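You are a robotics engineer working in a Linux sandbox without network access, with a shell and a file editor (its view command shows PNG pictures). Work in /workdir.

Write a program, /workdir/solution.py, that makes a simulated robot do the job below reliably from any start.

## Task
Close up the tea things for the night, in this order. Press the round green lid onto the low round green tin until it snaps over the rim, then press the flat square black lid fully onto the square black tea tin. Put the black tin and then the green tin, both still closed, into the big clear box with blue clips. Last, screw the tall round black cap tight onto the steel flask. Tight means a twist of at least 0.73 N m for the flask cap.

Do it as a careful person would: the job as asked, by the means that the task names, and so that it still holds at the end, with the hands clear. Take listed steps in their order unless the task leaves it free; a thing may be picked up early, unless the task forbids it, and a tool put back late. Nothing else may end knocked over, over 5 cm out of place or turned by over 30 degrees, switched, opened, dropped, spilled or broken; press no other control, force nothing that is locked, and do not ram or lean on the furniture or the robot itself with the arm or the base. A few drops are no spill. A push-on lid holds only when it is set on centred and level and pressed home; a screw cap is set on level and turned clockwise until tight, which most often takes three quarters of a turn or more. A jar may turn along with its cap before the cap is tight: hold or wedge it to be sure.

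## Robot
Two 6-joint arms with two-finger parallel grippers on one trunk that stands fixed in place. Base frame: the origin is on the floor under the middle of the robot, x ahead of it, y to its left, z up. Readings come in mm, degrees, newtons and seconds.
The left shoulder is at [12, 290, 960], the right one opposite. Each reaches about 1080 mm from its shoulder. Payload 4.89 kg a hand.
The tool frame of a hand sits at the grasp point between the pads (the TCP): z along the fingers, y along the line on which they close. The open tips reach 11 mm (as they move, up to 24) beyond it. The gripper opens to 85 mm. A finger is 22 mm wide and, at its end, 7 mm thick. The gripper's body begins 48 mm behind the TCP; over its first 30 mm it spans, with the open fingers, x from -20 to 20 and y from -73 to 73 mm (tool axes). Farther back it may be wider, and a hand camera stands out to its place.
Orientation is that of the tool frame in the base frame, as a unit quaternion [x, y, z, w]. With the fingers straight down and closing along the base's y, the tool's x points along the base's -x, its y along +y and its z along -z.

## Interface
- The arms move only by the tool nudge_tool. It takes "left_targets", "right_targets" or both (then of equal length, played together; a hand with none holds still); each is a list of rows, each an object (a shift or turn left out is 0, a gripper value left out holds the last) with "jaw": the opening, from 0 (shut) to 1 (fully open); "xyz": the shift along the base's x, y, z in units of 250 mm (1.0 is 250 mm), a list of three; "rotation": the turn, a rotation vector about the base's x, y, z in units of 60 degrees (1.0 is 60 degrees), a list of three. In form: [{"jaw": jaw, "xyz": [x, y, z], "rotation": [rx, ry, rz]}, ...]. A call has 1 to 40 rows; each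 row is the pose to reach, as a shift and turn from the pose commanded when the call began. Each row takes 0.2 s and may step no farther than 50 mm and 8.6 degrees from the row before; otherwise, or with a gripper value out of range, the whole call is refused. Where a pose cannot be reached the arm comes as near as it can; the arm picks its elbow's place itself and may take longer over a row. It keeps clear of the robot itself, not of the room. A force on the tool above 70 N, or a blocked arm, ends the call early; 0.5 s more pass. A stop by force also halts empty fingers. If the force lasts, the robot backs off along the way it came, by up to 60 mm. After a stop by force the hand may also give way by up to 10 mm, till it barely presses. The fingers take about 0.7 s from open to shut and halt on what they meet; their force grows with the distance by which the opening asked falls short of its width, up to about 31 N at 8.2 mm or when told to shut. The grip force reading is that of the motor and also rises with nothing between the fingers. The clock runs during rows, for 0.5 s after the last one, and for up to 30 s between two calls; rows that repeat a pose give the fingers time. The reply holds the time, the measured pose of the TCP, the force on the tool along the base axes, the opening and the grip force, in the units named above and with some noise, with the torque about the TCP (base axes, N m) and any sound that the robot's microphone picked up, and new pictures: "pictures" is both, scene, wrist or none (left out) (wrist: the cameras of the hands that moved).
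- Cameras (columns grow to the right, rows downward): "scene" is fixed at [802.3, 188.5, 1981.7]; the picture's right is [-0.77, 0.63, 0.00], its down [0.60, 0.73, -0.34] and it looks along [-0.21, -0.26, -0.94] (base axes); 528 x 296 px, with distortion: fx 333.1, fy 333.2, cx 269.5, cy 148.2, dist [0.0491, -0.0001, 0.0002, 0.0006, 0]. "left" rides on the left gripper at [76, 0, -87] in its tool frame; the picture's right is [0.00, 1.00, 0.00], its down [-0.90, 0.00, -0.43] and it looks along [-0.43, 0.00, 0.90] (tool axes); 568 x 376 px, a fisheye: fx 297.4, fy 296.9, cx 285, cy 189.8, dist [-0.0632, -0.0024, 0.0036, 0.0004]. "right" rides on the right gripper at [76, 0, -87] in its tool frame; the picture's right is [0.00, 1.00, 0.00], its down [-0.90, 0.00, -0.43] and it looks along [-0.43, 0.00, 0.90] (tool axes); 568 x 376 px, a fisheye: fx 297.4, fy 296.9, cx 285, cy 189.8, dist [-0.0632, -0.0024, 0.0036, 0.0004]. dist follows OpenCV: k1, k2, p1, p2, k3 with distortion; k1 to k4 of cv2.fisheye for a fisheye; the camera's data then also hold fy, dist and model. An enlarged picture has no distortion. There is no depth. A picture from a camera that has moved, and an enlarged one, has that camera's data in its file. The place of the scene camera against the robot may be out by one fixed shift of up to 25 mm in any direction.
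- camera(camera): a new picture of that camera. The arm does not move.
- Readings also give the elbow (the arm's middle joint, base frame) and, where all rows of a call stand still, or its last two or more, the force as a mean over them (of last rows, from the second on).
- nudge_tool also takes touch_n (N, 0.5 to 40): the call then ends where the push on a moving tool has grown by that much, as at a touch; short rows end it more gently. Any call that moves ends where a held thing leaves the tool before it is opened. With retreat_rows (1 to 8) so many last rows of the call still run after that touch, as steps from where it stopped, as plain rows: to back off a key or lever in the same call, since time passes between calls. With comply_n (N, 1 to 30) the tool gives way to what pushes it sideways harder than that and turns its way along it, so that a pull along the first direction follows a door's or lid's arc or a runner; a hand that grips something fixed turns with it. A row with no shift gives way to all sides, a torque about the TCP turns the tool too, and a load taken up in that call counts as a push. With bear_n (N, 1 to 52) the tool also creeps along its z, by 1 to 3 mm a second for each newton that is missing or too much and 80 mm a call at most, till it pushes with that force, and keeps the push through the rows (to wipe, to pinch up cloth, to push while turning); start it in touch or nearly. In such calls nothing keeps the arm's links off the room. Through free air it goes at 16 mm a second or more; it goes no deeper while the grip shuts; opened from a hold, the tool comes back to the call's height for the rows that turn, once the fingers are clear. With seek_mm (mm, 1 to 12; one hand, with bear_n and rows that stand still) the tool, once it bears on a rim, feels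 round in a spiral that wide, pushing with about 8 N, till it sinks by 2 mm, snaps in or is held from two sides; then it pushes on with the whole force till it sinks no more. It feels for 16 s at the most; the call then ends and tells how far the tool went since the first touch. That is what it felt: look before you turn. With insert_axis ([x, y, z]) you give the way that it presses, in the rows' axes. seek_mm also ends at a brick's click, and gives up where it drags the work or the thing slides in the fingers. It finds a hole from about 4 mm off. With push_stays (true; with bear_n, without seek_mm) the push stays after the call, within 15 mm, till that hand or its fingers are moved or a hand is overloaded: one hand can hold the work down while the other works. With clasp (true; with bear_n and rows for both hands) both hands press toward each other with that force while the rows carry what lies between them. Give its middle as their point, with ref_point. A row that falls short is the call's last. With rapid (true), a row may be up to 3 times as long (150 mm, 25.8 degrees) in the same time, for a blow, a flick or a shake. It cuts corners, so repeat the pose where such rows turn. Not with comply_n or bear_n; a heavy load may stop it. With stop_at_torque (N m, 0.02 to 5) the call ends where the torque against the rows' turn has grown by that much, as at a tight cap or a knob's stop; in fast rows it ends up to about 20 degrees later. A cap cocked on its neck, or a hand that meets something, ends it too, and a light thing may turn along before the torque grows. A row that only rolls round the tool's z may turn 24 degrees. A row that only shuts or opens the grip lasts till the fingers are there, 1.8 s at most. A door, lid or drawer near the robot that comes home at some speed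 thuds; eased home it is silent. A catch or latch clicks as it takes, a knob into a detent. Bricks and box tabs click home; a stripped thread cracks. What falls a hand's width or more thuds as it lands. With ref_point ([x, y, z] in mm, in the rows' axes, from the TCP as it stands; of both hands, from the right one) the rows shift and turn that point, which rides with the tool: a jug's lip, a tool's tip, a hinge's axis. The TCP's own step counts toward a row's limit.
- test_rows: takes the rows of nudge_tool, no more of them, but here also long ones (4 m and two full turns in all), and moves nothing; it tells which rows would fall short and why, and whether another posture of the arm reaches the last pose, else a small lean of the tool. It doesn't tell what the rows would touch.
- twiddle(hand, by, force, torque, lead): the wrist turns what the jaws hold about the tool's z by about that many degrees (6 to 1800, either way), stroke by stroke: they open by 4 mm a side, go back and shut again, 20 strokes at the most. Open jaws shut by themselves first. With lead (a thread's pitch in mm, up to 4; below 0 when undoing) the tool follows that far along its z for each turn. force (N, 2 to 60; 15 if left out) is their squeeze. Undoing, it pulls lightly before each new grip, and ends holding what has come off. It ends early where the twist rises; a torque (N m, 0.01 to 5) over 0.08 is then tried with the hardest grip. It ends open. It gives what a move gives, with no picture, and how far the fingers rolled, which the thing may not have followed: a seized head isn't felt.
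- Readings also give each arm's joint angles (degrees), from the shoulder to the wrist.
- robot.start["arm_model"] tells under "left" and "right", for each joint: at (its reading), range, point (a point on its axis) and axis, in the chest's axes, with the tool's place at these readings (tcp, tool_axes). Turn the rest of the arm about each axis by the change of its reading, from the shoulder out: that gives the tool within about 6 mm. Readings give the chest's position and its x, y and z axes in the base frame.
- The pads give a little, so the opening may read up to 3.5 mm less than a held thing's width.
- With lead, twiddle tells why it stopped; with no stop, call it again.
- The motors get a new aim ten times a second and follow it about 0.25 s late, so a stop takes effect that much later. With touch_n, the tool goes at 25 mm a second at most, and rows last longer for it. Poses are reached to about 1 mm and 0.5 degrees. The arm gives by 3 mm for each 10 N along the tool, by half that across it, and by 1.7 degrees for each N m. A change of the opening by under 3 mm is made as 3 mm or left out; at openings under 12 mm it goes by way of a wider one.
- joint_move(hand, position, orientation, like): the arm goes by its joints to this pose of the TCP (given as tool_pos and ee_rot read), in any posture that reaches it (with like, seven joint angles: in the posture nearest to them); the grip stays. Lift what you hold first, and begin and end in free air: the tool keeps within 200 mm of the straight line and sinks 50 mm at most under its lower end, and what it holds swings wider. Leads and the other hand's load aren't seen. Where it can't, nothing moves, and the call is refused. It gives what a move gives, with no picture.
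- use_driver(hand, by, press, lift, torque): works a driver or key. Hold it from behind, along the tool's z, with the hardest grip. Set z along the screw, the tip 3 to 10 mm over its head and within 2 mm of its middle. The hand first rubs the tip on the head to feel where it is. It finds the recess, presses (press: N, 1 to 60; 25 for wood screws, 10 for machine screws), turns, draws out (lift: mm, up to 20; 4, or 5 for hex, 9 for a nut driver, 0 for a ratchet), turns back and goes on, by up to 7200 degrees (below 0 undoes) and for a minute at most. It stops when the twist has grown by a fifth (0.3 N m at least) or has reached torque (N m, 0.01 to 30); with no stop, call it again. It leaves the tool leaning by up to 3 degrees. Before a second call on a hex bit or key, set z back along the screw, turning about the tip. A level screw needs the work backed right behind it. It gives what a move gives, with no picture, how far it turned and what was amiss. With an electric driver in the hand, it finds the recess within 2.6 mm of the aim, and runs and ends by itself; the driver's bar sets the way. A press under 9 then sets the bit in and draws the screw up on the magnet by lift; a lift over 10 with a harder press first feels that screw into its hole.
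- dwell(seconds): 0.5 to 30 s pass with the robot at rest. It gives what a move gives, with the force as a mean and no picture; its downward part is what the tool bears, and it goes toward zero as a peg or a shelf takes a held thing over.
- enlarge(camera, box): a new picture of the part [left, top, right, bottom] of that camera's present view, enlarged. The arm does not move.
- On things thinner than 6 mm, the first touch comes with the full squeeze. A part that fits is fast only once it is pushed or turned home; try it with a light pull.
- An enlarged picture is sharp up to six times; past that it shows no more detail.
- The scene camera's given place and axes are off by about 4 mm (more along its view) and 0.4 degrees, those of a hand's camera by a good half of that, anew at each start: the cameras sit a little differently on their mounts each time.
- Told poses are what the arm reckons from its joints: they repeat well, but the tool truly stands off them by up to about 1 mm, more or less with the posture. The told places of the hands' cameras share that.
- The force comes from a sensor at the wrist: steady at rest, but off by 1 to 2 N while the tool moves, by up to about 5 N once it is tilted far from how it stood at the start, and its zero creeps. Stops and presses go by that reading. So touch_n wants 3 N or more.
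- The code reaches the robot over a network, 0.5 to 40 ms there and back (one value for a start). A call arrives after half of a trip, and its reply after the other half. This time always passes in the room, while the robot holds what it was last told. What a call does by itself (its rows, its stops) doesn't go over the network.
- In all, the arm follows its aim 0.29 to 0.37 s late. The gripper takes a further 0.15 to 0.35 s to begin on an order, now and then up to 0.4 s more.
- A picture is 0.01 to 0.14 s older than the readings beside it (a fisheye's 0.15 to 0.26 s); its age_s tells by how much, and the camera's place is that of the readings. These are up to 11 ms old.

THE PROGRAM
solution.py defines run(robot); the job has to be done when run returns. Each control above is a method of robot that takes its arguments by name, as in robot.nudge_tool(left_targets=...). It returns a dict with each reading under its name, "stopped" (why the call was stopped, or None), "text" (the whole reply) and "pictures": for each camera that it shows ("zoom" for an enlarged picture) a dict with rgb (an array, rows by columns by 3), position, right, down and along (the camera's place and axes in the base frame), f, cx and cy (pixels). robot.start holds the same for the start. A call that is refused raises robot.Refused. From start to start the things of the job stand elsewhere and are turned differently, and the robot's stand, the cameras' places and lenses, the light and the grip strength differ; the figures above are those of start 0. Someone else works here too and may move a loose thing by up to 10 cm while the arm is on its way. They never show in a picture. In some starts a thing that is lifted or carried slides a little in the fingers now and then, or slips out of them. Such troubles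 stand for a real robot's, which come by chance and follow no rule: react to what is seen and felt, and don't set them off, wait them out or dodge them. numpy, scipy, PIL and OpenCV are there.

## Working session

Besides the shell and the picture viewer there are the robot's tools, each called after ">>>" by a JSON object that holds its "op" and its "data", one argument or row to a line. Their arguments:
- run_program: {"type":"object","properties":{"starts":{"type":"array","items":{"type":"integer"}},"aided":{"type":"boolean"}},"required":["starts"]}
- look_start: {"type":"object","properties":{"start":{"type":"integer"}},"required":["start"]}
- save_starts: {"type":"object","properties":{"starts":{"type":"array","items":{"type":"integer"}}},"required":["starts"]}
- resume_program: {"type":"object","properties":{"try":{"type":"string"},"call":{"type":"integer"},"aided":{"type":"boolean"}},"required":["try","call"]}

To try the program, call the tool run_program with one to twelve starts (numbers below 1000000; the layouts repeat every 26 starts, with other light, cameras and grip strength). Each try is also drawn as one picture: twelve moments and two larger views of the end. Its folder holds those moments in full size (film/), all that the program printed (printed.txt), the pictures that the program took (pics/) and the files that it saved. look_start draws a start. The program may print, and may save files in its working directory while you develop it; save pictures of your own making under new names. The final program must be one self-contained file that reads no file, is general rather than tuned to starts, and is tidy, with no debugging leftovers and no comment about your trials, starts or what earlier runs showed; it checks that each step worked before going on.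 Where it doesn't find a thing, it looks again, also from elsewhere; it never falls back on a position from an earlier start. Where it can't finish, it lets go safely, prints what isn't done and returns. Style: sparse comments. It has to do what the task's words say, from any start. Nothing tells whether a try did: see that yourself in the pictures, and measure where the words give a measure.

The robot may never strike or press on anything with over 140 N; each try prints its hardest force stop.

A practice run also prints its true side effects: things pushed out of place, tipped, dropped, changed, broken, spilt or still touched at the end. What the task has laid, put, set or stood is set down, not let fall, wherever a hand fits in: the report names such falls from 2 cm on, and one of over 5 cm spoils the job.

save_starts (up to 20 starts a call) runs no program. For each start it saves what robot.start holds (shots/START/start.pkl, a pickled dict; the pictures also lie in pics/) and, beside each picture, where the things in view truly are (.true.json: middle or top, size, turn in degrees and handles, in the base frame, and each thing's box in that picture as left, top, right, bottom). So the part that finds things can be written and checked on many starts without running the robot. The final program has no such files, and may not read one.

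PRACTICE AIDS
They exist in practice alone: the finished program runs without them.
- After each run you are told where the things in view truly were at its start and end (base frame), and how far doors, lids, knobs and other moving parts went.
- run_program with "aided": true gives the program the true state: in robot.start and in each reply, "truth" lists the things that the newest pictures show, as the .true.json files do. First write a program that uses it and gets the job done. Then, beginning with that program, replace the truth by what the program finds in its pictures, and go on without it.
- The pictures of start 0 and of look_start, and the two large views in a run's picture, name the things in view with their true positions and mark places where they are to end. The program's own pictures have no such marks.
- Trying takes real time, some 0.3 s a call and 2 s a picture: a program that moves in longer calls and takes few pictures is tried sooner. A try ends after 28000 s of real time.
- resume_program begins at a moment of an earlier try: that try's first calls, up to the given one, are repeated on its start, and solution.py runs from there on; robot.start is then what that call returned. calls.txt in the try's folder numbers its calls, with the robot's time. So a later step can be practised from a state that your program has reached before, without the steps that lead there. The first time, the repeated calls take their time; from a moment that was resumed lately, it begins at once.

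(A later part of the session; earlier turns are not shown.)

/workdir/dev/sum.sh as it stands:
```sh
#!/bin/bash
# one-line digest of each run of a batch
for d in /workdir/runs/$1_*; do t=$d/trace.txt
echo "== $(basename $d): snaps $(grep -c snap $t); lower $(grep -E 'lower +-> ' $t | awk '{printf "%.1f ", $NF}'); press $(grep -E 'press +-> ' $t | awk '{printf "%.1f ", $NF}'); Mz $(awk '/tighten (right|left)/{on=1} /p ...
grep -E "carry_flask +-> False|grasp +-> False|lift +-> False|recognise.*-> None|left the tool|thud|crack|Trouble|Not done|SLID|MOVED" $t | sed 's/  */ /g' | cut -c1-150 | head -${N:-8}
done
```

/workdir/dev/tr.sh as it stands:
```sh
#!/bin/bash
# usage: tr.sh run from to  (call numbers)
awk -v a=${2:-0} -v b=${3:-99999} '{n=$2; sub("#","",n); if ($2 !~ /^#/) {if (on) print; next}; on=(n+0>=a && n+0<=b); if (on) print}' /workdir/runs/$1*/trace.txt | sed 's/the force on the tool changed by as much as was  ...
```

>>> {"op": "run_program", "data": {
  "starts": [0,13,53,54,55,56,62,63,64,66,67,68],
  "aided": true
}}

```text
start 0: the program ran to its end; ended at 591 s after 308 calls; force stops 0; side effects: none; picture: runs/021_start0/film.png
truly, at the start (base frame, mm): matcha tin middle [563.0, 86.0, 872.0], turned -176.0 degrees; tea tin middle [753.0, 196.0, 906.0], turned 65.0 degrees; clip box middle [796.0, -350.0, 900.0], turned -90.0 degrees; steel flask middle [939.0, -90.0, 990.0], turned 61.0 degrees
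truly, at the end (base frame, mm): matcha tin middle [805.0, -374.0, 883.0], turned -101.0 degrees; tea tin middle [713.0, -305.0, 910.0], turned 90.0 degrees; clip box middle [796.0, -350.0, 900.0], turned -90.0 degrees; steel flask middle [939.0, -91.0, 990.0], turned 52.0 degrees
truly, parts that move: left box clip turns from 0 (shut) to 198 (open) degrees: 196.7 at the start, 196.7 to 196.7 on the way, 196.7 at the end; middle bench drawer slides from 0 (shut) to 340 (open) mm: 0 at the start, 0 to 0 on the way, 0 at the end; right box clip turns from 0 (shut) to 198 (open) degrees: 196.7 at the start, 196.7 to 196.7 on the way, 196.7 at the end
[591s #308] Done.
[591s #308] cpu 35s pictures 43

start 13: the program ran to its end; ended at 513 s after 256 calls; force stops 0; side effects: none; picture: runs/021_start13/film.png
truly, at the start (base frame, mm): matcha tin middle [494.0, 424.0, 872.0], turned -113.0 degrees; tea tin middle [811.0, 297.0, 906.0], turned -73.0 degrees; clip box middle [746.0, -250.0, 900.0], turned -90.0 degrees; steel flask middle [743.0, 185.0, 990.0], turned 64.0 degrees; matcha tin lid middle [550.0, 60.0, 856.0], turned -90.0 degrees
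truly, at the end (base frame, mm): matcha tin middle [759.0, -272.0, 883.0], turned -8.0 degrees; tea tin middle [663.0, -204.0, 910.0], turned -91.0 degrees; clip box middle [746.0, -250.0, 900.0], turned -90.0 degrees; steel flask middle [744.0, 186.0, 990.0], turned 66.0 degrees
truly, parts that move: left box clip turns from 0 (shut) to 198 (open) degrees: 196.7 at the start, 196.7 to 196.7 on the way, 196.7 at the end; right box clip turns from 0 (shut) to 198 (open) degrees: 196.7 at the start, 196.7 to 196.7 on the way, 196.7 at the end; middle bench drawer slides from 0 (shut) to 340 (open) mm: 0 at the start, 0 to 0 on the way, 0 at the end; left bench drawer slides from 0 (shut) to 340 (open) mm: 0 at the start, 0 to 0 on the way, 0 at the end
[513s #256] Done.
[513s #256] cpu 37s pictures 41

start 53: the program ran to its end; ended at 497 s after 244 calls; force stops 0; side effects: none; picture: runs/021_start53/film.png
truly, at the start (base frame, mm): matcha tin middle [516.0, 189.0, 872.0], turned -163.0 degrees; tea tin middle [773.0, 457.0, 906.0], turned -29.0 degrees; clip box middle [696.0, -300.0, 900.0], turned -90.0 degrees; steel flask middle [837.0, 8.0, 990.0], turned 176.0 degrees; lid middle [550.0, 320.0, 859.0], turned -90.0 degrees
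truly, at the end (base frame, mm): matcha tin middle [706.0, -324.0, 883.0], turned -103.0 degrees; tea tin middle [612.0, -255.0, 910.0], turned -89.0 degrees; clip box middle [696.0, -300.0, 900.0], turned -90.0 degrees; steel flask middle [839.0, 8.0, 990.0], turned 173.0 degrees
truly, parts that move: left box clip turns from 0 (shut) to 198 (open) degrees: 196.7 at the start, 196.7 to 196.7 on the way, 196.7 at the end; right box clip turns from 0 (shut) to 198 (open) degrees: 196.7 at the start, 196.7 to 196.7 on the way, 196.7 at the end; middle bench drawer slides from 0 (shut) to 340 (open) mm: 0 at the start, 0 to 0 on the way, 0 at the end
[497s #244] Done.
[497s #244] cpu 33s pictures 39

start 54: the program ran to its end; ended at 564 s after 301 calls; force stops 0; side effects: none; picture: runs/021_start54/film.png
truly, at the start (base frame, mm): matcha tin middle [588.0, 125.0, 872.0], turned 170.0 degrees; tea tin middle [734.0, 266.0, 906.0], turned 30.0 degrees; clip box middle [746.0, -300.0, 900.0], turned -90.0 degrees; steel flask middle [992.0, 124.0, 990.0], turned 136.0 degrees
truly, at the end (base frame, mm): matcha tin middle [758.0, -324.0, 883.0], turned 65.0 degrees; tea tin middle [661.0, -256.0, 910.0], turned -91.0 degrees; clip box middle [746.0, -300.0, 900.0], turned -90.0 degrees; steel flask middle [990.0, 123.0, 990.0], turned 128.0 degrees
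truly, parts that move: left box clip turns from 0 (shut) to 198 (open) degrees: 196.7 at the start, 196.7 to 196.7 on the way, 196.7 at the end; right box clip turns from 0 (shut) to 198 (open) degrees: 196.7 at the start, 196.7 to 196.7 on the way, 196.7 at the end
[564s #301] Done.
[564s #301] cpu 33s pictures 41

start 55: the program ran to its end; ended at 551 s after 271 calls; force stops 0; side effects: none; picture: runs/021_start55/film.png
truly, at the start (base frame, mm): matcha tin middle [497.0, 200.0, 872.0], turned -100.0 degrees; tea tin middle [731.0, 336.0, 906.0], turned -26.0 degrees; clip box middle [746.0, -300.0, 900.0], turned -90.0 degrees; steel flask middle [994.0, 52.0, 990.0], turned -5.0 degrees; matcha tin lid middle [550.0, 10.0, 856.0], turned -90.0 degrees
truly, at the end (base frame, mm): matcha tin middle [755.0, -324.0, 883.0], turned -39.0 degrees; tea tin middle [663.0, -254.0, 910.0], turned -89.0 degrees; clip box middle [746.0, -300.0, 900.0], turned -90.0 degrees; steel flask middle [996.0, 52.0, 990.0], turned -4.0 degrees
truly, parts that move: left box clip turns from 0 (shut) to 198 (open) degrees: 196.7 at the start, 196.7 to 196.7 on the way, 196.7 at the end; right box clip turns from 0 (shut) to 198 (open) degrees: 196.7 at the start, 196.7 to 196.7 on the way, 196.7 at the end; middle bench drawer slides from 0 (shut) to 340 (open) mm: 0 at the start, 0 to 0 on the way, 0 at the end; left bench drawer slides from 0 (shut) to 340 (open) mm: 0 at the start, 0 to 0 on the way, 0 at the end
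[551s #271] Done.
[551s #271] cpu 34s pictures 39

start 56: the program ran to its end; ended at 544 s after 283 calls; force stops 0; side effects: none; picture: runs/021_start56/film.png
truly, at the start (base frame, mm): matcha tin middle [568.0, 69.0, 872.0], turned 169.0 degrees; tea tin middle [785.0, 203.0, 906.0], turned 172.0 degrees; clip box middle [596.0, -300.0, 900.0], turned -90.0 degrees; steel flask middle [916.0, -68.0, 990.0], turned 98.0 degrees; left box clip middle [600.0, -187.0, 922.0], turned to 196.7 degrees (shut 0.0, open 198.0)
truly, at the end (base frame, mm): matcha tin middle [607.0, -323.0, 883.0], turned -116.0 degrees; tea tin middle [511.0, -254.0, 910.0], turned 90.0 degrees; clip box middle [596.0, -300.0, 900.0], turned -90.0 degrees; steel flask middle [916.0, -69.0, 990.0], turned 82.0 degrees; whisk tube lid middle [450.0, 850.0, 949.0], turned -90.0 degrees
truly, parts that move: left box clip turns from 0 (shut) to 198 (open) degrees: 196.7 at the start, 196.7 to 196.7 on the way, 196.7 at the end; right box clip turns from 0 (shut) to 198 (open) degrees: 196.7 at the start, 196.7 to 196.7 on the way, 196.7 at the end; middle bench drawer slides from 0 (shut) to 340 (open) mm: 0 at the start, 0 to 0 on the way, 0 at the end
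[544s #283] Done.
[544s #283] cpu 35s pictures 39

start 62: the program ran to its end; ended at 613 s after 293 calls; force stops 0; side effects: none; picture: runs/021_start62/film.png
truly, at the start (base frame, mm): matcha tin middle [574.0, 307.0, 872.0], turned 0.0 degrees; tea tin middle [603.0, 217.0, 906.0], turned 6.0 degrees; clip box middle [596.0, -300.0, 900.0], turned -90.0 degrees; steel flask middle [935.0, 11.0, 990.0], turned 47.0 degrees
truly, at the end (base frame, mm): matcha tin middle [606.0, -324.0, 883.0], turned 60.0 degrees; tea tin middle [512.0, -254.0, 910.0], turned 90.0 degrees; clip box middle [596.0, -300.0, 900.0], turned -90.0 degrees; steel flask middle [935.0, 11.0, 990.0], turned 47.0 degrees
truly, parts that move: left box clip turns from 0 (shut) to 198 (open) degrees: 196.7 at the start, 196.7 to 196.7 on the way, 196.7 at the end; right box clip turns from 0 (shut) to 198 (open) degrees: 196.7 at the start, 196.7 to 196.7 on the way, 196.7 at the end; middle bench drawer slides from 0 (shut) to 340 (open) mm: 0 at the start, 0 to 0 on the way, 0 at the end
[85s #34] Trouble: the left arm was stopped in row 7 (left hand): the held thing left the tool; the commanded pose is now the measured one.
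[613s #293] Done.
[613s #293] cpu 43s pictures 46

start 63: the program ran to its end; ended at 593 s after 284 calls; force stops 0; side effects: none; picture: runs/021_start63/film.png
truly, at the start (base frame, mm): matcha tin middle [505.0, 297.0, 872.0], turned -8.0 degrees; tea tin middle [881.0, 481.0, 906.0], turned 44.0 degrees; clip box middle [796.0, -250.0, 900.0], turned -90.0 degrees; steel flask middle [873.0, 194.0, 990.0], turned -42.0 degrees
truly, at the end (base frame, mm): matcha tin middle [805.0, -274.0, 883.0], turned 53.0 degrees; tea tin middle [712.0, -204.0, 910.0], turned -90.0 degrees; clip box middle [796.0, -250.0, 900.0], turned -90.0 degrees; steel flask middle [872.0, 193.0, 990.0], turned -52.0 degrees
truly, parts that move: left box clip turns from 0 (shut) to 198 (open) degrees: 196.7 at the start, 196.7 to 196.7 on the way, 196.7 at the end; right box clip turns from 0 (shut) to 198 (open) degrees: 196.7 at the start, 196.7 to 196.7 on the way, 196.7 at the end; left bench drawer slides from 0 (shut) to 340 (open) mm: 0 at the start, 0 to 0 on the way, 0 at the end; middle bench drawer slides from 0 (shut) to 340 (open) mm: 0 at the start, 0 to 0 on the way, 0 at the end
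[71s #27] Trouble: the views of the black lid do not agree.
[592s #284] Done.
[592s #284] cpu 44s pictures 49

start 64: the program ran to its end; ended at 483 s after 229 calls; force stops 0; side effects: none; picture: runs/021_start64/film.png
truly, at the start (base frame, mm): matcha tin middle [491.0, 392.0, 872.0], turned 97.0 degrees; tea tin middle [861.0, 323.0, 906.0], turned 145.0 degrees; clip box middle [746.0, -200.0, 900.0], turned -90.0 degrees; steel flask middle [710.0, 145.0, 990.0], turned -98.0 degrees
truly, at the end (base frame, mm): matcha tin middle [758.0, -225.0, 883.0], turned -113.0 degrees; tea tin middle [663.0, -154.0, 910.0], turned 90.0 degrees; clip box middle [746.0, -200.0, 900.0], turned -90.0 degrees; steel flask middle [711.0, 145.0, 990.0], turned -96.0 degrees
truly, parts that move: right box clip turns from 0 (shut) to 198 (open) degrees: 196.7 at the start, 196.7 to 196.7 on the way, 196.7 at the end; left box clip turns from 0 (shut) to 198 (open) degrees: 196.7 at the start, 196.7 to 196.7 on the way, 196.7 at the end; middle bench drawer slides from 0 (shut) to 340 (open) mm: 0 at the start, 0 to 0 on the way, 0 at the end; left bench drawer slides from 0 (shut) to 340 (open) mm: 0 at the start, 0 to 0 on the way, 0 at the end
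[483s #229] Done.
[483s #229] cpu 34s pictures 39

start 66: the program ran to its end; ended at 481 s after 233 calls; force stops 0; side effects: none; picture: runs/021_start66/film.png
truly, at the start (base frame, mm): matcha tin middle [434.0, 247.0, 872.0], turned 174.0 degrees; tea tin middle [848.0, 342.0, 906.0], turned -10.0 degrees; clip box middle [696.0, -250.0, 900.0], turned -90.0 degrees; steel flask middle [643.0, 230.0, 990.0], turned -151.0 degrees
truly, at the end (base frame, mm): matcha tin middle [705.0, -275.0, 883.0], turned -126.0 degrees; tea tin middle [614.0, -204.0, 910.0], turned -90.0 degrees; clip box middle [696.0, -250.0, 900.0], turned -90.0 degrees; steel flask middle [642.0, 230.0, 990.0], turned -151.0 degrees
truly, parts that move: left box clip turns from 0 (shut) to 198 (open) degrees: 196.7 at the start, 196.7 to 196.7 on the way, 196.7 at the end; right box clip turns from 0 (shut) to 198 (open) degrees: 196.7 at the start, 196.7 to 196.7 on the way, 196.7 at the end; middle bench drawer slides from 0 (shut) to 340 (open) mm: 0 at the start, 0 to 0 on the way, 0 at the end; left bench drawer slides from 0 (shut) to 340 (open) mm: 0 at the start, 0 to 0 on the way, 0 at the end
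[480s #233] Done.
[480s #233] cpu 36s pictures 39

start 67: the program ran to its end; ended at 559 s after 281 calls; force stops 0; side effects: none; picture: runs/021_start67/film.png
truly, at the start (base frame, mm): matcha tin middle [511.0, -132.0, 872.0], turned 4.0 degrees; tea tin middle [659.0, 338.0, 906.0], turned -6.0 degrees; clip box middle [646.0, -350.0, 900.0], turned -90.0 degrees; steel flask middle [979.0, 9.0, 990.0], turned 44.0 degrees; left box clip middle [650.0, -236.0, 922.0], turned to 196.7 degrees (shut 0.0, open 198.0); lid middle [500.0, 270.0, 859.0], turned -90.0 degrees; flask cap middle [600.0, -120.0, 873.0], turned -90.0 degrees; matcha tin lid middle [450.0, -40.0, 856.0], turned -90.0 degrees
truly, at the end (base frame, mm): matcha tin middle [654.0, -374.0, 883.0], turned 79.0 degrees; tea tin middle [564.0, -304.0, 910.0], turned -91.0 degrees; clip box middle [646.0, -350.0, 900.0], turned -90.0 degrees; steel flask middle [979.0, 10.0, 990.0], turned 44.0 degrees
truly, parts that move: left box clip turns from 0 (shut) to 198 (open) degrees: 196.7 at the start, 196.7 to 196.7 on the way, 196.7 at the end; right box clip turns from 0 (shut) to 198 (open) degrees: 196.7 at the start, 196.7 to 196.7 on the way, 196.7 at the end; middle bench drawer slides from 0 (shut) to 340 (open) mm: 0 at the start, 0 to 0 on the way, 0 at the end
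[559s #281] Done.
[559s #281] cpu 37s pictures 43

start 68: the program ran to its end; ended at 572 s after 281 calls; force stops 0; side effects: none; picture: runs/021_start68/film.png
truly, at the start (base frame, mm): matcha tin middle [787.0, 94.0, 872.0], turned 140.0 degrees; tea tin middle [887.0, 256.0, 906.0], turned 37.0 degrees; clip box middle [796.0, -300.0, 900.0], turned -90.0 degrees; steel flask middle [1005.0, 234.0, 990.0], turned 89.0 degrees
truly, at the end (base frame, mm): matcha tin middle [807.0, -323.0, 883.0], turned -145.0 degrees; tea tin middle [712.0, -255.0, 910.0], turned -90.0 degrees; clip box middle [796.0, -300.0, 900.0], turned -90.0 degrees; steel flask middle [1002.0, 234.0, 990.0], turned 74.0 degrees
truly, parts that move: left box clip turns from 0 (shut) to 198 (open) degrees: 196.7 at the start, 196.7 to 196.7 on the way, 196.7 at the end; right box clip turns from 0 (shut) to 198 (open) degrees: 196.7 at the start, 196.7 to 196.7 on the way, 196.7 at the end; middle bench drawer slides from 0 (shut) to 340 (open) mm: 0 at the start, 0 to 0 on the way, 0 at the end
[572s #281] Done.
[572s #281] cpu 33s pictures 39
```

```bash
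cd /workdir; dev/sum.sh 021; W=170 dev/tr.sh 021_start62 32 62 | grep -v "fit "; W=170 dev/tr.sh 021_start63 18 28;  W=150 dev/tr.sh 020_start5 152 212 | grep -E "weight|carry_flask|pic|lift"
```

```text
== 021_start0: snaps 2; lower 9.3 8.9 1.1 1.4 0.4 6.9 3.8 ; press 0.1 1.7 ; Mz 1.04
 257.1 #127 recognise View box -> None
 412.4 #206 carry_flask -> False
== 021_start13: snaps 2; lower 0.7 14.9 15.3 1.8 0.7 7.2 3.4 ; press -0.2 1.6 ; Mz 1.02
 314.1 #149 MOVED box 78
== 021_start53: snaps 2; lower 0.9 1.8 0.3 7.1 2.4 ; press -0.6 -0.1 ; Mz 0.98
== 021_start54: snaps 2; lower 1.2 1.5 0.4 7.4 5.2 ; press -0.2 0.2 ; Mz 1.04
 86.4 #39 SLID green lid [0.0, 0.0, -3.9] tilt 0.0
 392.1 #198 carry_flask -> False
== 021_start55: snaps 2; lower 0.7 1.4 0.5 7.4 4.0 ; press -0.1 0.5 ; Mz 0.95
 136.6 #64 SLID black lid [0.6, 0.0, 2.7] tilt 0.0
== 021_start56: snaps 2; lower 0.7 1.8 0.6 7.2 2.8 ; press -0.3 0.2 ; Mz 1.06
== 021_start62: snaps 2; lower 0.7 1.0 0.3 7.1 2.9 ; press -0.8 -0.5 ; Mz 1.1
 85.0 #34 . left [407.2, 25.1, 985.9, -27.7, 12.2, -0.4] w34.3 g1.9 F[-0.2, 0.0, -0.1] Mz0.02 thud row 7 (left hand): the held thing left the tool
Trouble: the left arm was stopped in row 7 (left hand): the held thing left the tool; the commanded pose is now the measured one.
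== 021_start63: snaps 2; lower 1.0 1.6 0.3 7.1 3.0 ; press -0.3 1.4 ; Mz 1.0
Trouble: the views of the black lid do not agree.
== 021_start64: snaps 2; lower 1.2 1.2 0.5 7.1 4.7 ; press -0.6 -0.5 ; Mz 0.96
 289.9 #129 recognise View box -> None
== 021_start66: snaps 2; lower 1.0 1.7 0.4 7.1 4.5 ; press -0.3 0.5 ; Mz 1.09
== 021_start67: snaps 2; lower 8.9 8.5 9.0 8.7 1.0 1.5 0.4 8.9 2.9 ; press -0.3 -0.1 ; Mz 0.99
== 021_start68: snaps 2; lower 0.9 1.2 0.4 7.2 2.3 ; press -0.7 -0.4 ; Mz 1.06
 238.7 #101 recognise View box -> None
 80.9 #32 . left [398.0, 10.9, 865.6, -30.1, 12.1, -0.2] w78.9 g33.7 F[-0.1, -0.1, 0.3] Mz0.03 
 80.9 #32 grasp -> True
 80.9 #32 lift left green lid 30
 83.0 #33 lift -> True
 83.0 #33 fetch -> left
 83.0 #33 set_on left green tin 5 [398.4, 10.6, 895.2, -29.9, 12.2, -0.1]
 85.0 #34 . left [407.2, 25.1, 985.9, -27.7, 12.2, -0.4] w34.3 g1.9 F[-0.2, 0.0, -0.1] Mz0.02 thud row 7: the held thing left the tool
Trouble: the left arm was stopped in row 7: the held thing left the tool; the commanded pose is now the measured one.
 85.0 #34 make_safe 
 87.3 #35 . left [407.1, 25.1, 985.8, -27.7, 12.2, -0.4] w84.8 g0.0 F[-0.3, -0.3, 0.0] Mz0.03 
 94.4 #37 survey (black lid,black tin,box,cap,flask,green lid,green tin)
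 97.5 #39 . pic11 right at [429.9, -228.8, 1299.6, 0.1, -0.0, 0.0] 
 100.2 #41 . pic12 right at [680.3, -208.8, 1300.0, 0.1, 15.1, -0.1] box[596.0, -300.0, 900.0]y-90.0t0
 109.8 #44 . pic13 right at [789.6, -119.8, 1339.4, 165.2, -35.0, 0.0] 
 120.1 #48 . pic14 left at [430.5, 229.8, 1300.3, -0.0, 0.1, 0.2] black lid[450.0, 320.0, 859.0]y-90.0t0
 122.9 #50 . pic15 left at [680.3, 210.4, 1299.8, 0.1, 15.1, -0.0] black tin[603.0, 217.0, 906.0]y6.0t0
 130.9 #53 . pic16 left at [790.5, 119.9, 1340.0, -165.3, -35.2, -0.2] 
 130.9 #53 identify (View,View,View,View,View,View) (black lid,black tin,box,cap,flask,green lid,green tin) -> {green lid(400.0,18.0,y0.0,f850.0), cap(550.0,-69.0,y0.0,f8
 130.9 #53 close_tin green tin
 130.9 #53 fetch green lid green lid(571.0,306.0,y0.0,f885.0) green tin
 130.9 #53 take left green lid 12
 130.9 #53 grip_from_above left green lid 12 None
 144.4 #56 . pic17 left at [423.3, 5.2, 940.5, -30.1, -0.0, 0.0] green lid[400.0, 14.0, 856.0]y-78.0t0
 144.4 #56 recognise View green lid -> green lid(399.3,14.1,y0.0,f850.0)
 144.4 #56 grasp left green lid [397.9, 14.9, 865.0, -30.0, 12.0, 0.0] 23 4
 148.1 #58 . left [398.0, 14.9, 865.5, -29.9, 12.1, 0.0] w84.8 g0.1 F[0.1, 0.3, 0.5] Mz0.02 
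 150.4 #59 . left [397.9, 15.1, 865.7, -29.9, 12.0, 0.0] w77.9 g34.1 F[0.2, 0.0, 0.5] Mz0.01 
 150.4 #59 grasp -> True
 150.4 #59 lift left green lid 30
 152.5 #60 lift -> True
 152.5 #60 fetch -> left
 152.5 #60 set_on left green tin 5 [397.9, 14.9, 895.0, -30.0, 12.0, 0.0]
 157.9 #62 . pic18 left at [605.5, 315.3, 1003.4, 14.9, 11.9, 0.2] green tin[574.0, 307.0, 872.0]y0.0t0 black tin[603.0, 217.0, 906.0]y6.0t0 green lid[607.0, 316.0, 994.0
 157.9 #62 recognise View green tin -> green tin(573.9,307.1,y0.0,f850.0)
 157.9 #62 hover left green lid(573.9,307.1,y0.0,f885.0) green tin [397.9, 14.9, 895.0, -30.0, 12.0, 0.0]
 43.6 #18 . pic5 left at [789.9, 120.3, 1339.8, -164.9, -34.7, 0.0] flask[873.0, 194.0, 990.0]y-42.0t0
 43.6 #18 identify (View,View,View,View,View,View) (black lid,black tin,box,cap,flask,green lid,green tin) -> {green lid(598.0,60.0,y0.0,f850.0), black lid(646.0,366.0,y3
 43.6 #18 close_tin green tin
 43.6 #18 fetch green lid green lid(502.0,291.0,y0.0,f885.0) green tin
 43.6 #18 take left green lid 0
 43.6 #18 grip_from_above left green lid 0 None
 43.6 #18 calibrate left
 58.4 #21 . pic6 left at [671.7, 369.6, 945.7, 7.7, 0.0, 0.1] black lid[650.0, 370.0, 859.0]y-90.0t0
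 58.4 #21 . fit black lid [646.49, 365.99, 870.75, 0.29] q0.97
 58.4 #21 recognise View black lid -> black lid(646.5,366.0,y0.3,f850.0)
 62.7 #23 . pic7 left at [638.3, 400.5, 976.9, 102.7, 11.8, -0.0] black lid[650.0, 370.0, 859.0]y-90.0t0
 67.2 #25 . pic8 left at [679.7, 370.8, 1041.1, 8.1, -12.0, -0.1] black lid[650.0, 370.0, 859.0]y-90.0t0
 71.4 #27 . pic9 left at [648.3, 339.7, 945.4, -87.1, 0.2, -0.0] black lid[650.0, 370.0, 859.0]y-90.0t0
 71.4 #27 . fit black lid [646.99, 366.64, 0.17, 0.0, -0.06, -0.02, -0.4, 0.87, -2.5] q0.69
Trouble: the views of the black lid do not agree.
 71.4 #27 make_safe 
 75.6 #28 survey (black lid,black tin,box,cap,flask,green lid,green tin)
 329.9 #152 weight left -> 4.31
 329.9 #152 lift left flask 18
 332.1 #153 lift -> True
 333.2 #154 weight left -> 2.14
 337.4 #156 carry_flask -> False
 347.6 #159 . pic36 left at [937.0, -12.8, 1161.2, 127.7, -48.2, 0.1] flask[982.0, -73.0, 990.0]y52.0t0
 358.9 #162 . pic37 left at [897.3, -38.5, 1044.8, -21.8, 75.9, -0.6] flask[982.0, -73.0, 990.0]y52.0t0
 369.5 #167 carry_flask left [658.2, 20.8, 1045.0, -22.5, 76.0, 0.0]
 370.5 #168 weight left -> 4.55
 370.5 #168 lift left flask 18
 372.1 #169 lift -> True
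 373.2 #170 weight left -> 8.79
 375.8 #172 weight left -> 8.53
 378.5 #174 weight left -> 8.73
 381.1 #176 weight left -> 8.45
 383.7 #178 weight left -> 8.79
 386.4 #180 weight left -> 8.32
 389.0 #182 weight left -> 8.61
 391.7 #184 weight left -> 8.90
 394.3 #186 weight left -> 8.68
 397.0 #188 weight left -> 8.86
 399.6 #190 weight left -> 1.90
 404.5 #192 carry_flask -> False
 412.9 #195 . pic38 left at [790.3, 51.6, 1175.0, 82.5, -35.9, 0.0] flask[783.0, -16.0, 990.0]y52.0t0
 421.4 #198 . pic39 left at [698.4, 18.6, 1043.4, -21.3, 75.9, -1.4] flask[783.0, -16.0, 990.0]y52.0t0
 433.5 #205 carry_flask left [658.2, 20.8, 1045.0, -22.5, 76.0, 0.0]
 434.5 #206 weight left -> 3.87
 434.5 #206 lift left flask 18
 436.7 #207 lift -> True
 437.8 #208 weight left -> 1.61
 441.8 #210 carry_flask -> False
```

>>> {"op": "run_program", "data": {
  "starts": [20,21,22,23,24,25]
}}

```text
start 20: the program ran to its end; ended at 549 s after 278 calls; force stops 0; side effects: none; picture: runs/022_start20/film.png
truly, at the start (base frame, mm): matcha tin middle [720.0, 121.0, 872.0], turned 11.0 degrees; tea tin middle [795.0, 411.0, 906.0], turned -47.0 degrees; clip box middle [796.0, -250.0, 900.0], turned -90.0 degrees; steel flask middle [965.0, 193.0, 990.0], turned 3.0 degrees; lid middle [650.0, 370.0, 859.0], turned -90.0 degrees
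truly, at the end (base frame, mm): matcha tin middle [805.0, -274.0, 883.0], turned 101.0 degrees; tea tin middle [712.0, -203.0, 910.0], turned 180.0 degrees; clip box middle [796.0, -250.0, 900.0], turned -90.0 degrees; steel flask middle [963.0, 194.0, 990.0], turned 6.0 degrees
truly, parts that move: left box clip turns from 0 (shut) to 198 (open) degrees: 196.7 at the start, 196.7 to 196.7 on the way, 196.7 at the end; right box clip turns from 0 (shut) to 198 (open) degrees: 196.7 at the start, 196.7 to 196.7 on the way, 196.7 at the end; middle bench drawer slides from 0 (shut) to 340 (open) mm: 0 at the start, 0 to 0 on the way, 0 at the end
[548s #278] Done.
[548s #278] cpu 31s pictures 39

start 21: the program ran to its end; ended at 535 s after 261 calls; force stops 0; side effects: none; picture: runs/022_start21/film.png
truly, at the start (base frame, mm): matcha tin middle [480.0, 284.0, 872.0], turned -83.0 degrees; tea tin middle [795.0, 416.0, 906.0], turned -176.0 degrees; clip box middle [746.0, -300.0, 900.0], turned -90.0 degrees; steel flask middle [934.0, 182.0, 990.0], turned 24.0 degrees
truly, at the end (base frame, mm): matcha tin middle [759.0, -325.0, 883.0], turned -23.0 degrees; tea tin middle [661.0, -255.0, 910.0], turned 90.0 degrees; clip box middle [746.0, -300.0, 900.0], turned -90.0 degrees; steel flask middle [935.0, 182.0, 990.0], turned 24.0 degrees
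truly, parts that move: left box clip turns from 0 (shut) to 198 (open) degrees: 196.7 at the start, 196.7 to 196.7 on the way, 196.7 at the end; right box clip turns from 0 (shut) to 198 (open) degrees: 196.7 at the start, 196.7 to 196.7 on the way, 196.7 at the end; middle bench drawer slides from 0 (shut) to 340 (open) mm: 0 at the start, 0 to 0 on the way, 0 at the end; left bench drawer slides from 0 (shut) to 340 (open) mm: 0 at the start, 0 to 0 on the way, 0 at the end
[535s #261] Done.
[535s #261] cpu 34s pictures 39

start 22: the program ran to its end; ended at 530 s after 274 calls; force stops 0; side effects: none; picture: runs/022_start22/film.png
truly, at the start (base frame, mm): matcha tin middle [544.0, 83.0, 872.0], turned 169.0 degrees; tea tin middle [816.0, 100.0, 906.0], turned 78.0 degrees; clip box middle [746.0, -350.0, 900.0], turned -90.0 degrees; steel flask middle [1009.0, 147.0, 990.0], turned 160.0 degrees; matcha tin lid middle [550.0, -40.0, 856.0], turned -90.0 degrees; lid middle [600.0, 270.0, 859.0], turned -90.0 degrees; flask cap middle [700.0, -120.0, 873.0], turned -90.0 degrees; left box clip middle [750.0, -237.0, 922.0], turned to 196.7 degrees (shut 0.0, open 198.0)
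truly, at the end (base frame, mm): matcha tin middle [754.0, -373.0, 883.0], turned -116.0 degrees; tea tin middle [660.0, -305.0, 910.0], turned 0.0 degrees; clip box middle [746.0, -350.0, 900.0], turned -90.0 degrees; steel flask middle [1010.0, 146.0, 990.0], turned 157.0 degrees
truly, parts that move: left box clip turns from 0 (shut) to 198 (open) degrees: 196.7 at the start, 196.7 to 196.7 on the way, 196.7 at the end; right box clip turns from 0 (shut) to 198 (open) degrees: 196.7 at the start, 196.7 to 196.7 on the way, 196.7 at the end
[530s #274] Done.
[530s #274] cpu 32s pictures 43

start 23: the program ran to its end; ended at 562 s after 292 calls; force stops 0; side effects: none; picture: runs/022_start23/film.png
truly, at the start (base frame, mm): matcha tin middle [671.0, 234.0, 872.0], turned 128.0 degrees; tea tin middle [776.0, 482.0, 906.0], turned 106.0 degrees; clip box middle [746.0, -250.0, 900.0], turned -90.0 degrees; steel flask middle [970.0, -97.0, 990.0], turned 95.0 degrees
truly, at the end (base frame, mm): matcha tin middle [758.0, -274.0, 883.0], turned 98.0 degrees; tea tin middle [659.0, -205.0, 910.0], turned 0.0 degrees; clip box middle [746.0, -250.0, 900.0], turned -90.0 degrees; steel flask middle [970.0, -99.0, 990.0], turned 82.0 degrees
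truly, parts that move: left box clip turns from 0 (shut) to 198 (open) degrees: 196.7 at the start, 196.7 to 196.7 on the way, 196.7 at the end; right box clip turns from 0 (shut) to 198 (open) degrees: 196.7 at the start, 196.7 to 196.7 on the way, 196.7 at the end
[562s #292] Done.
[562s #292] cpu 30s pictures 39

start 24: the program ran to its end; ended at 513 s after 252 calls; force stops 0; side effects: none; picture: runs/022_start24/film.png
truly, at the start (base frame, mm): matcha tin middle [648.0, 255.0, 872.0], turned -57.0 degrees; tea tin middle [834.0, 355.0, 906.0], turned 68.0 degrees; clip box middle [746.0, -250.0, 900.0], turned -90.0 degrees; steel flask middle [780.0, 141.0, 990.0], turned -20.0 degrees
truly, at the end (base frame, mm): matcha tin middle [758.0, -276.0, 883.0], turned -177.0 degrees; tea tin middle [660.0, -206.0, 910.0], turned 0.0 degrees; clip box middle [746.0, -250.0, 900.0], turned -90.0 degrees; steel flask middle [780.0, 141.0, 990.0], turned -23.0 degrees
truly, parts that move: left box clip turns from 0 (shut) to 198 (open) degrees: 196.7 at the start, 196.7 to 196.7 on the way, 196.7 at the end; right box clip turns from 0 (shut) to 198 (open) degrees: 196.7 at the start, 196.7 to 196.7 on the way, 196.7 at the end
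[513s #252] Done.
[513s #252] cpu 33s pictures 39

start 25: the program ran to its end; ended at 581 s after 310 calls; force stops 0; side effects: none; picture: runs/022_start25/film.png
truly, at the start (base frame, mm): matcha tin middle [409.0, 319.0, 872.0], turned -172.0 degrees; tea tin middle [812.0, 380.0, 906.0], turned -131.0 degrees; clip box middle [696.0, -300.0, 900.0], turned -90.0 degrees; steel flask middle [874.0, 235.0, 990.0], turned -89.0 degrees
truly, at the end (base frame, mm): matcha tin middle [704.0, -326.0, 883.0], turned -127.0 degrees; tea tin middle [612.0, -255.0, 910.0], turned 90.0 degrees; clip box middle [696.0, -300.0, 900.0], turned -90.0 degrees; steel flask middle [875.0, 234.0, 990.0], turned -90.0 degrees
truly, parts that move: left box clip turns from 0 (shut) to 198 (open) degrees: 196.7 at the start, 196.7 to 196.7 on the way, 196.7 at the end; right box clip turns from 0 (shut) to 198 (open) degrees: 196.7 at the start, 196.7 to 196.7 on the way, 196.7 at the end; middle bench drawer slides from 0 (shut) to 340 (open) mm: 0 at the start, 0 to 0 on the way, 0 at the end; left bench drawer slides from 0 (shut) to 340 (open) mm: 0 at the start, 0 to 0 on the way, 0 at the end
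[581s #310] Done.
[581s #310] cpu 36s pictures 45
```

```bash
cd /workdir && ls && wc -l src/* && cat build.sh devbuild.sh && dev/sum.sh 022
```

```text
__pycache__
build.sh
dev
devbuild.sh
pics
runs
shots
solution.py
src
src_v1
start0
tb.py
   34 src/00_head.py
  123 src/10_things.py
  217 src/20_arm.py
   87 src/30_robot.py
  253 src/40_vision.py
  215 src/50_plans.py
  190 src/60_sight.py
  392 src/70_job.py
 1511 total
#!/bin/bash
cd /workdir; cat src/[0-9]*.py > solution.py
#!/bin/bash
cd /workdir; cat src/[0-9]*.py dev/trace.py > solution.py; python -m py_compile solution.py
== 022_start20: snaps 2; lower 1.0 1.3 0.4 7.2 4.3 ; press -0.5 -0.1 ; Mz 1.01
== 022_start21: snaps 2; lower 0.8 1.5 0.3 7.0 5.0 ; press -0.2 1.5 ; Mz 0.98
== 022_start22: snaps 2; lower 0.9 1.2 0.4 7.4 2.9 ; press -0.5 0.9 ; Mz 0.99
 202.1 #94 recognise View black tin -> None
 207.1 #98 recognise View black tin -> None
== 022_start23: snaps 2; lower 0.8 1.4 0.3 7.1 2.5 ; press -0.3 -0.2 ; Mz 1.13
== 022_start24: snaps 2; lower 1.0 0.9 0.3 7.1 2.4 ; press -0.3 0.1 ; Mz 1.03
 419.6 #201 SLID cap [-0.0, 0.0, -2.8] tilt 0.0
 421.9 #203 SLID cap [0.0, -0.0, 2.8] tilt 0.0
== 022_start25: snaps 2; lower 1.0 14.5 15.0 14.7 1.2 0.5 7.5 22.8 5.3 ; press -0.2 0.9 ; Mz 1.06
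 425.2 #218 carry_flask -> False
 468.0 #240 SLID cap [0.0, 0.0, -3.7] tilt 0.0
```

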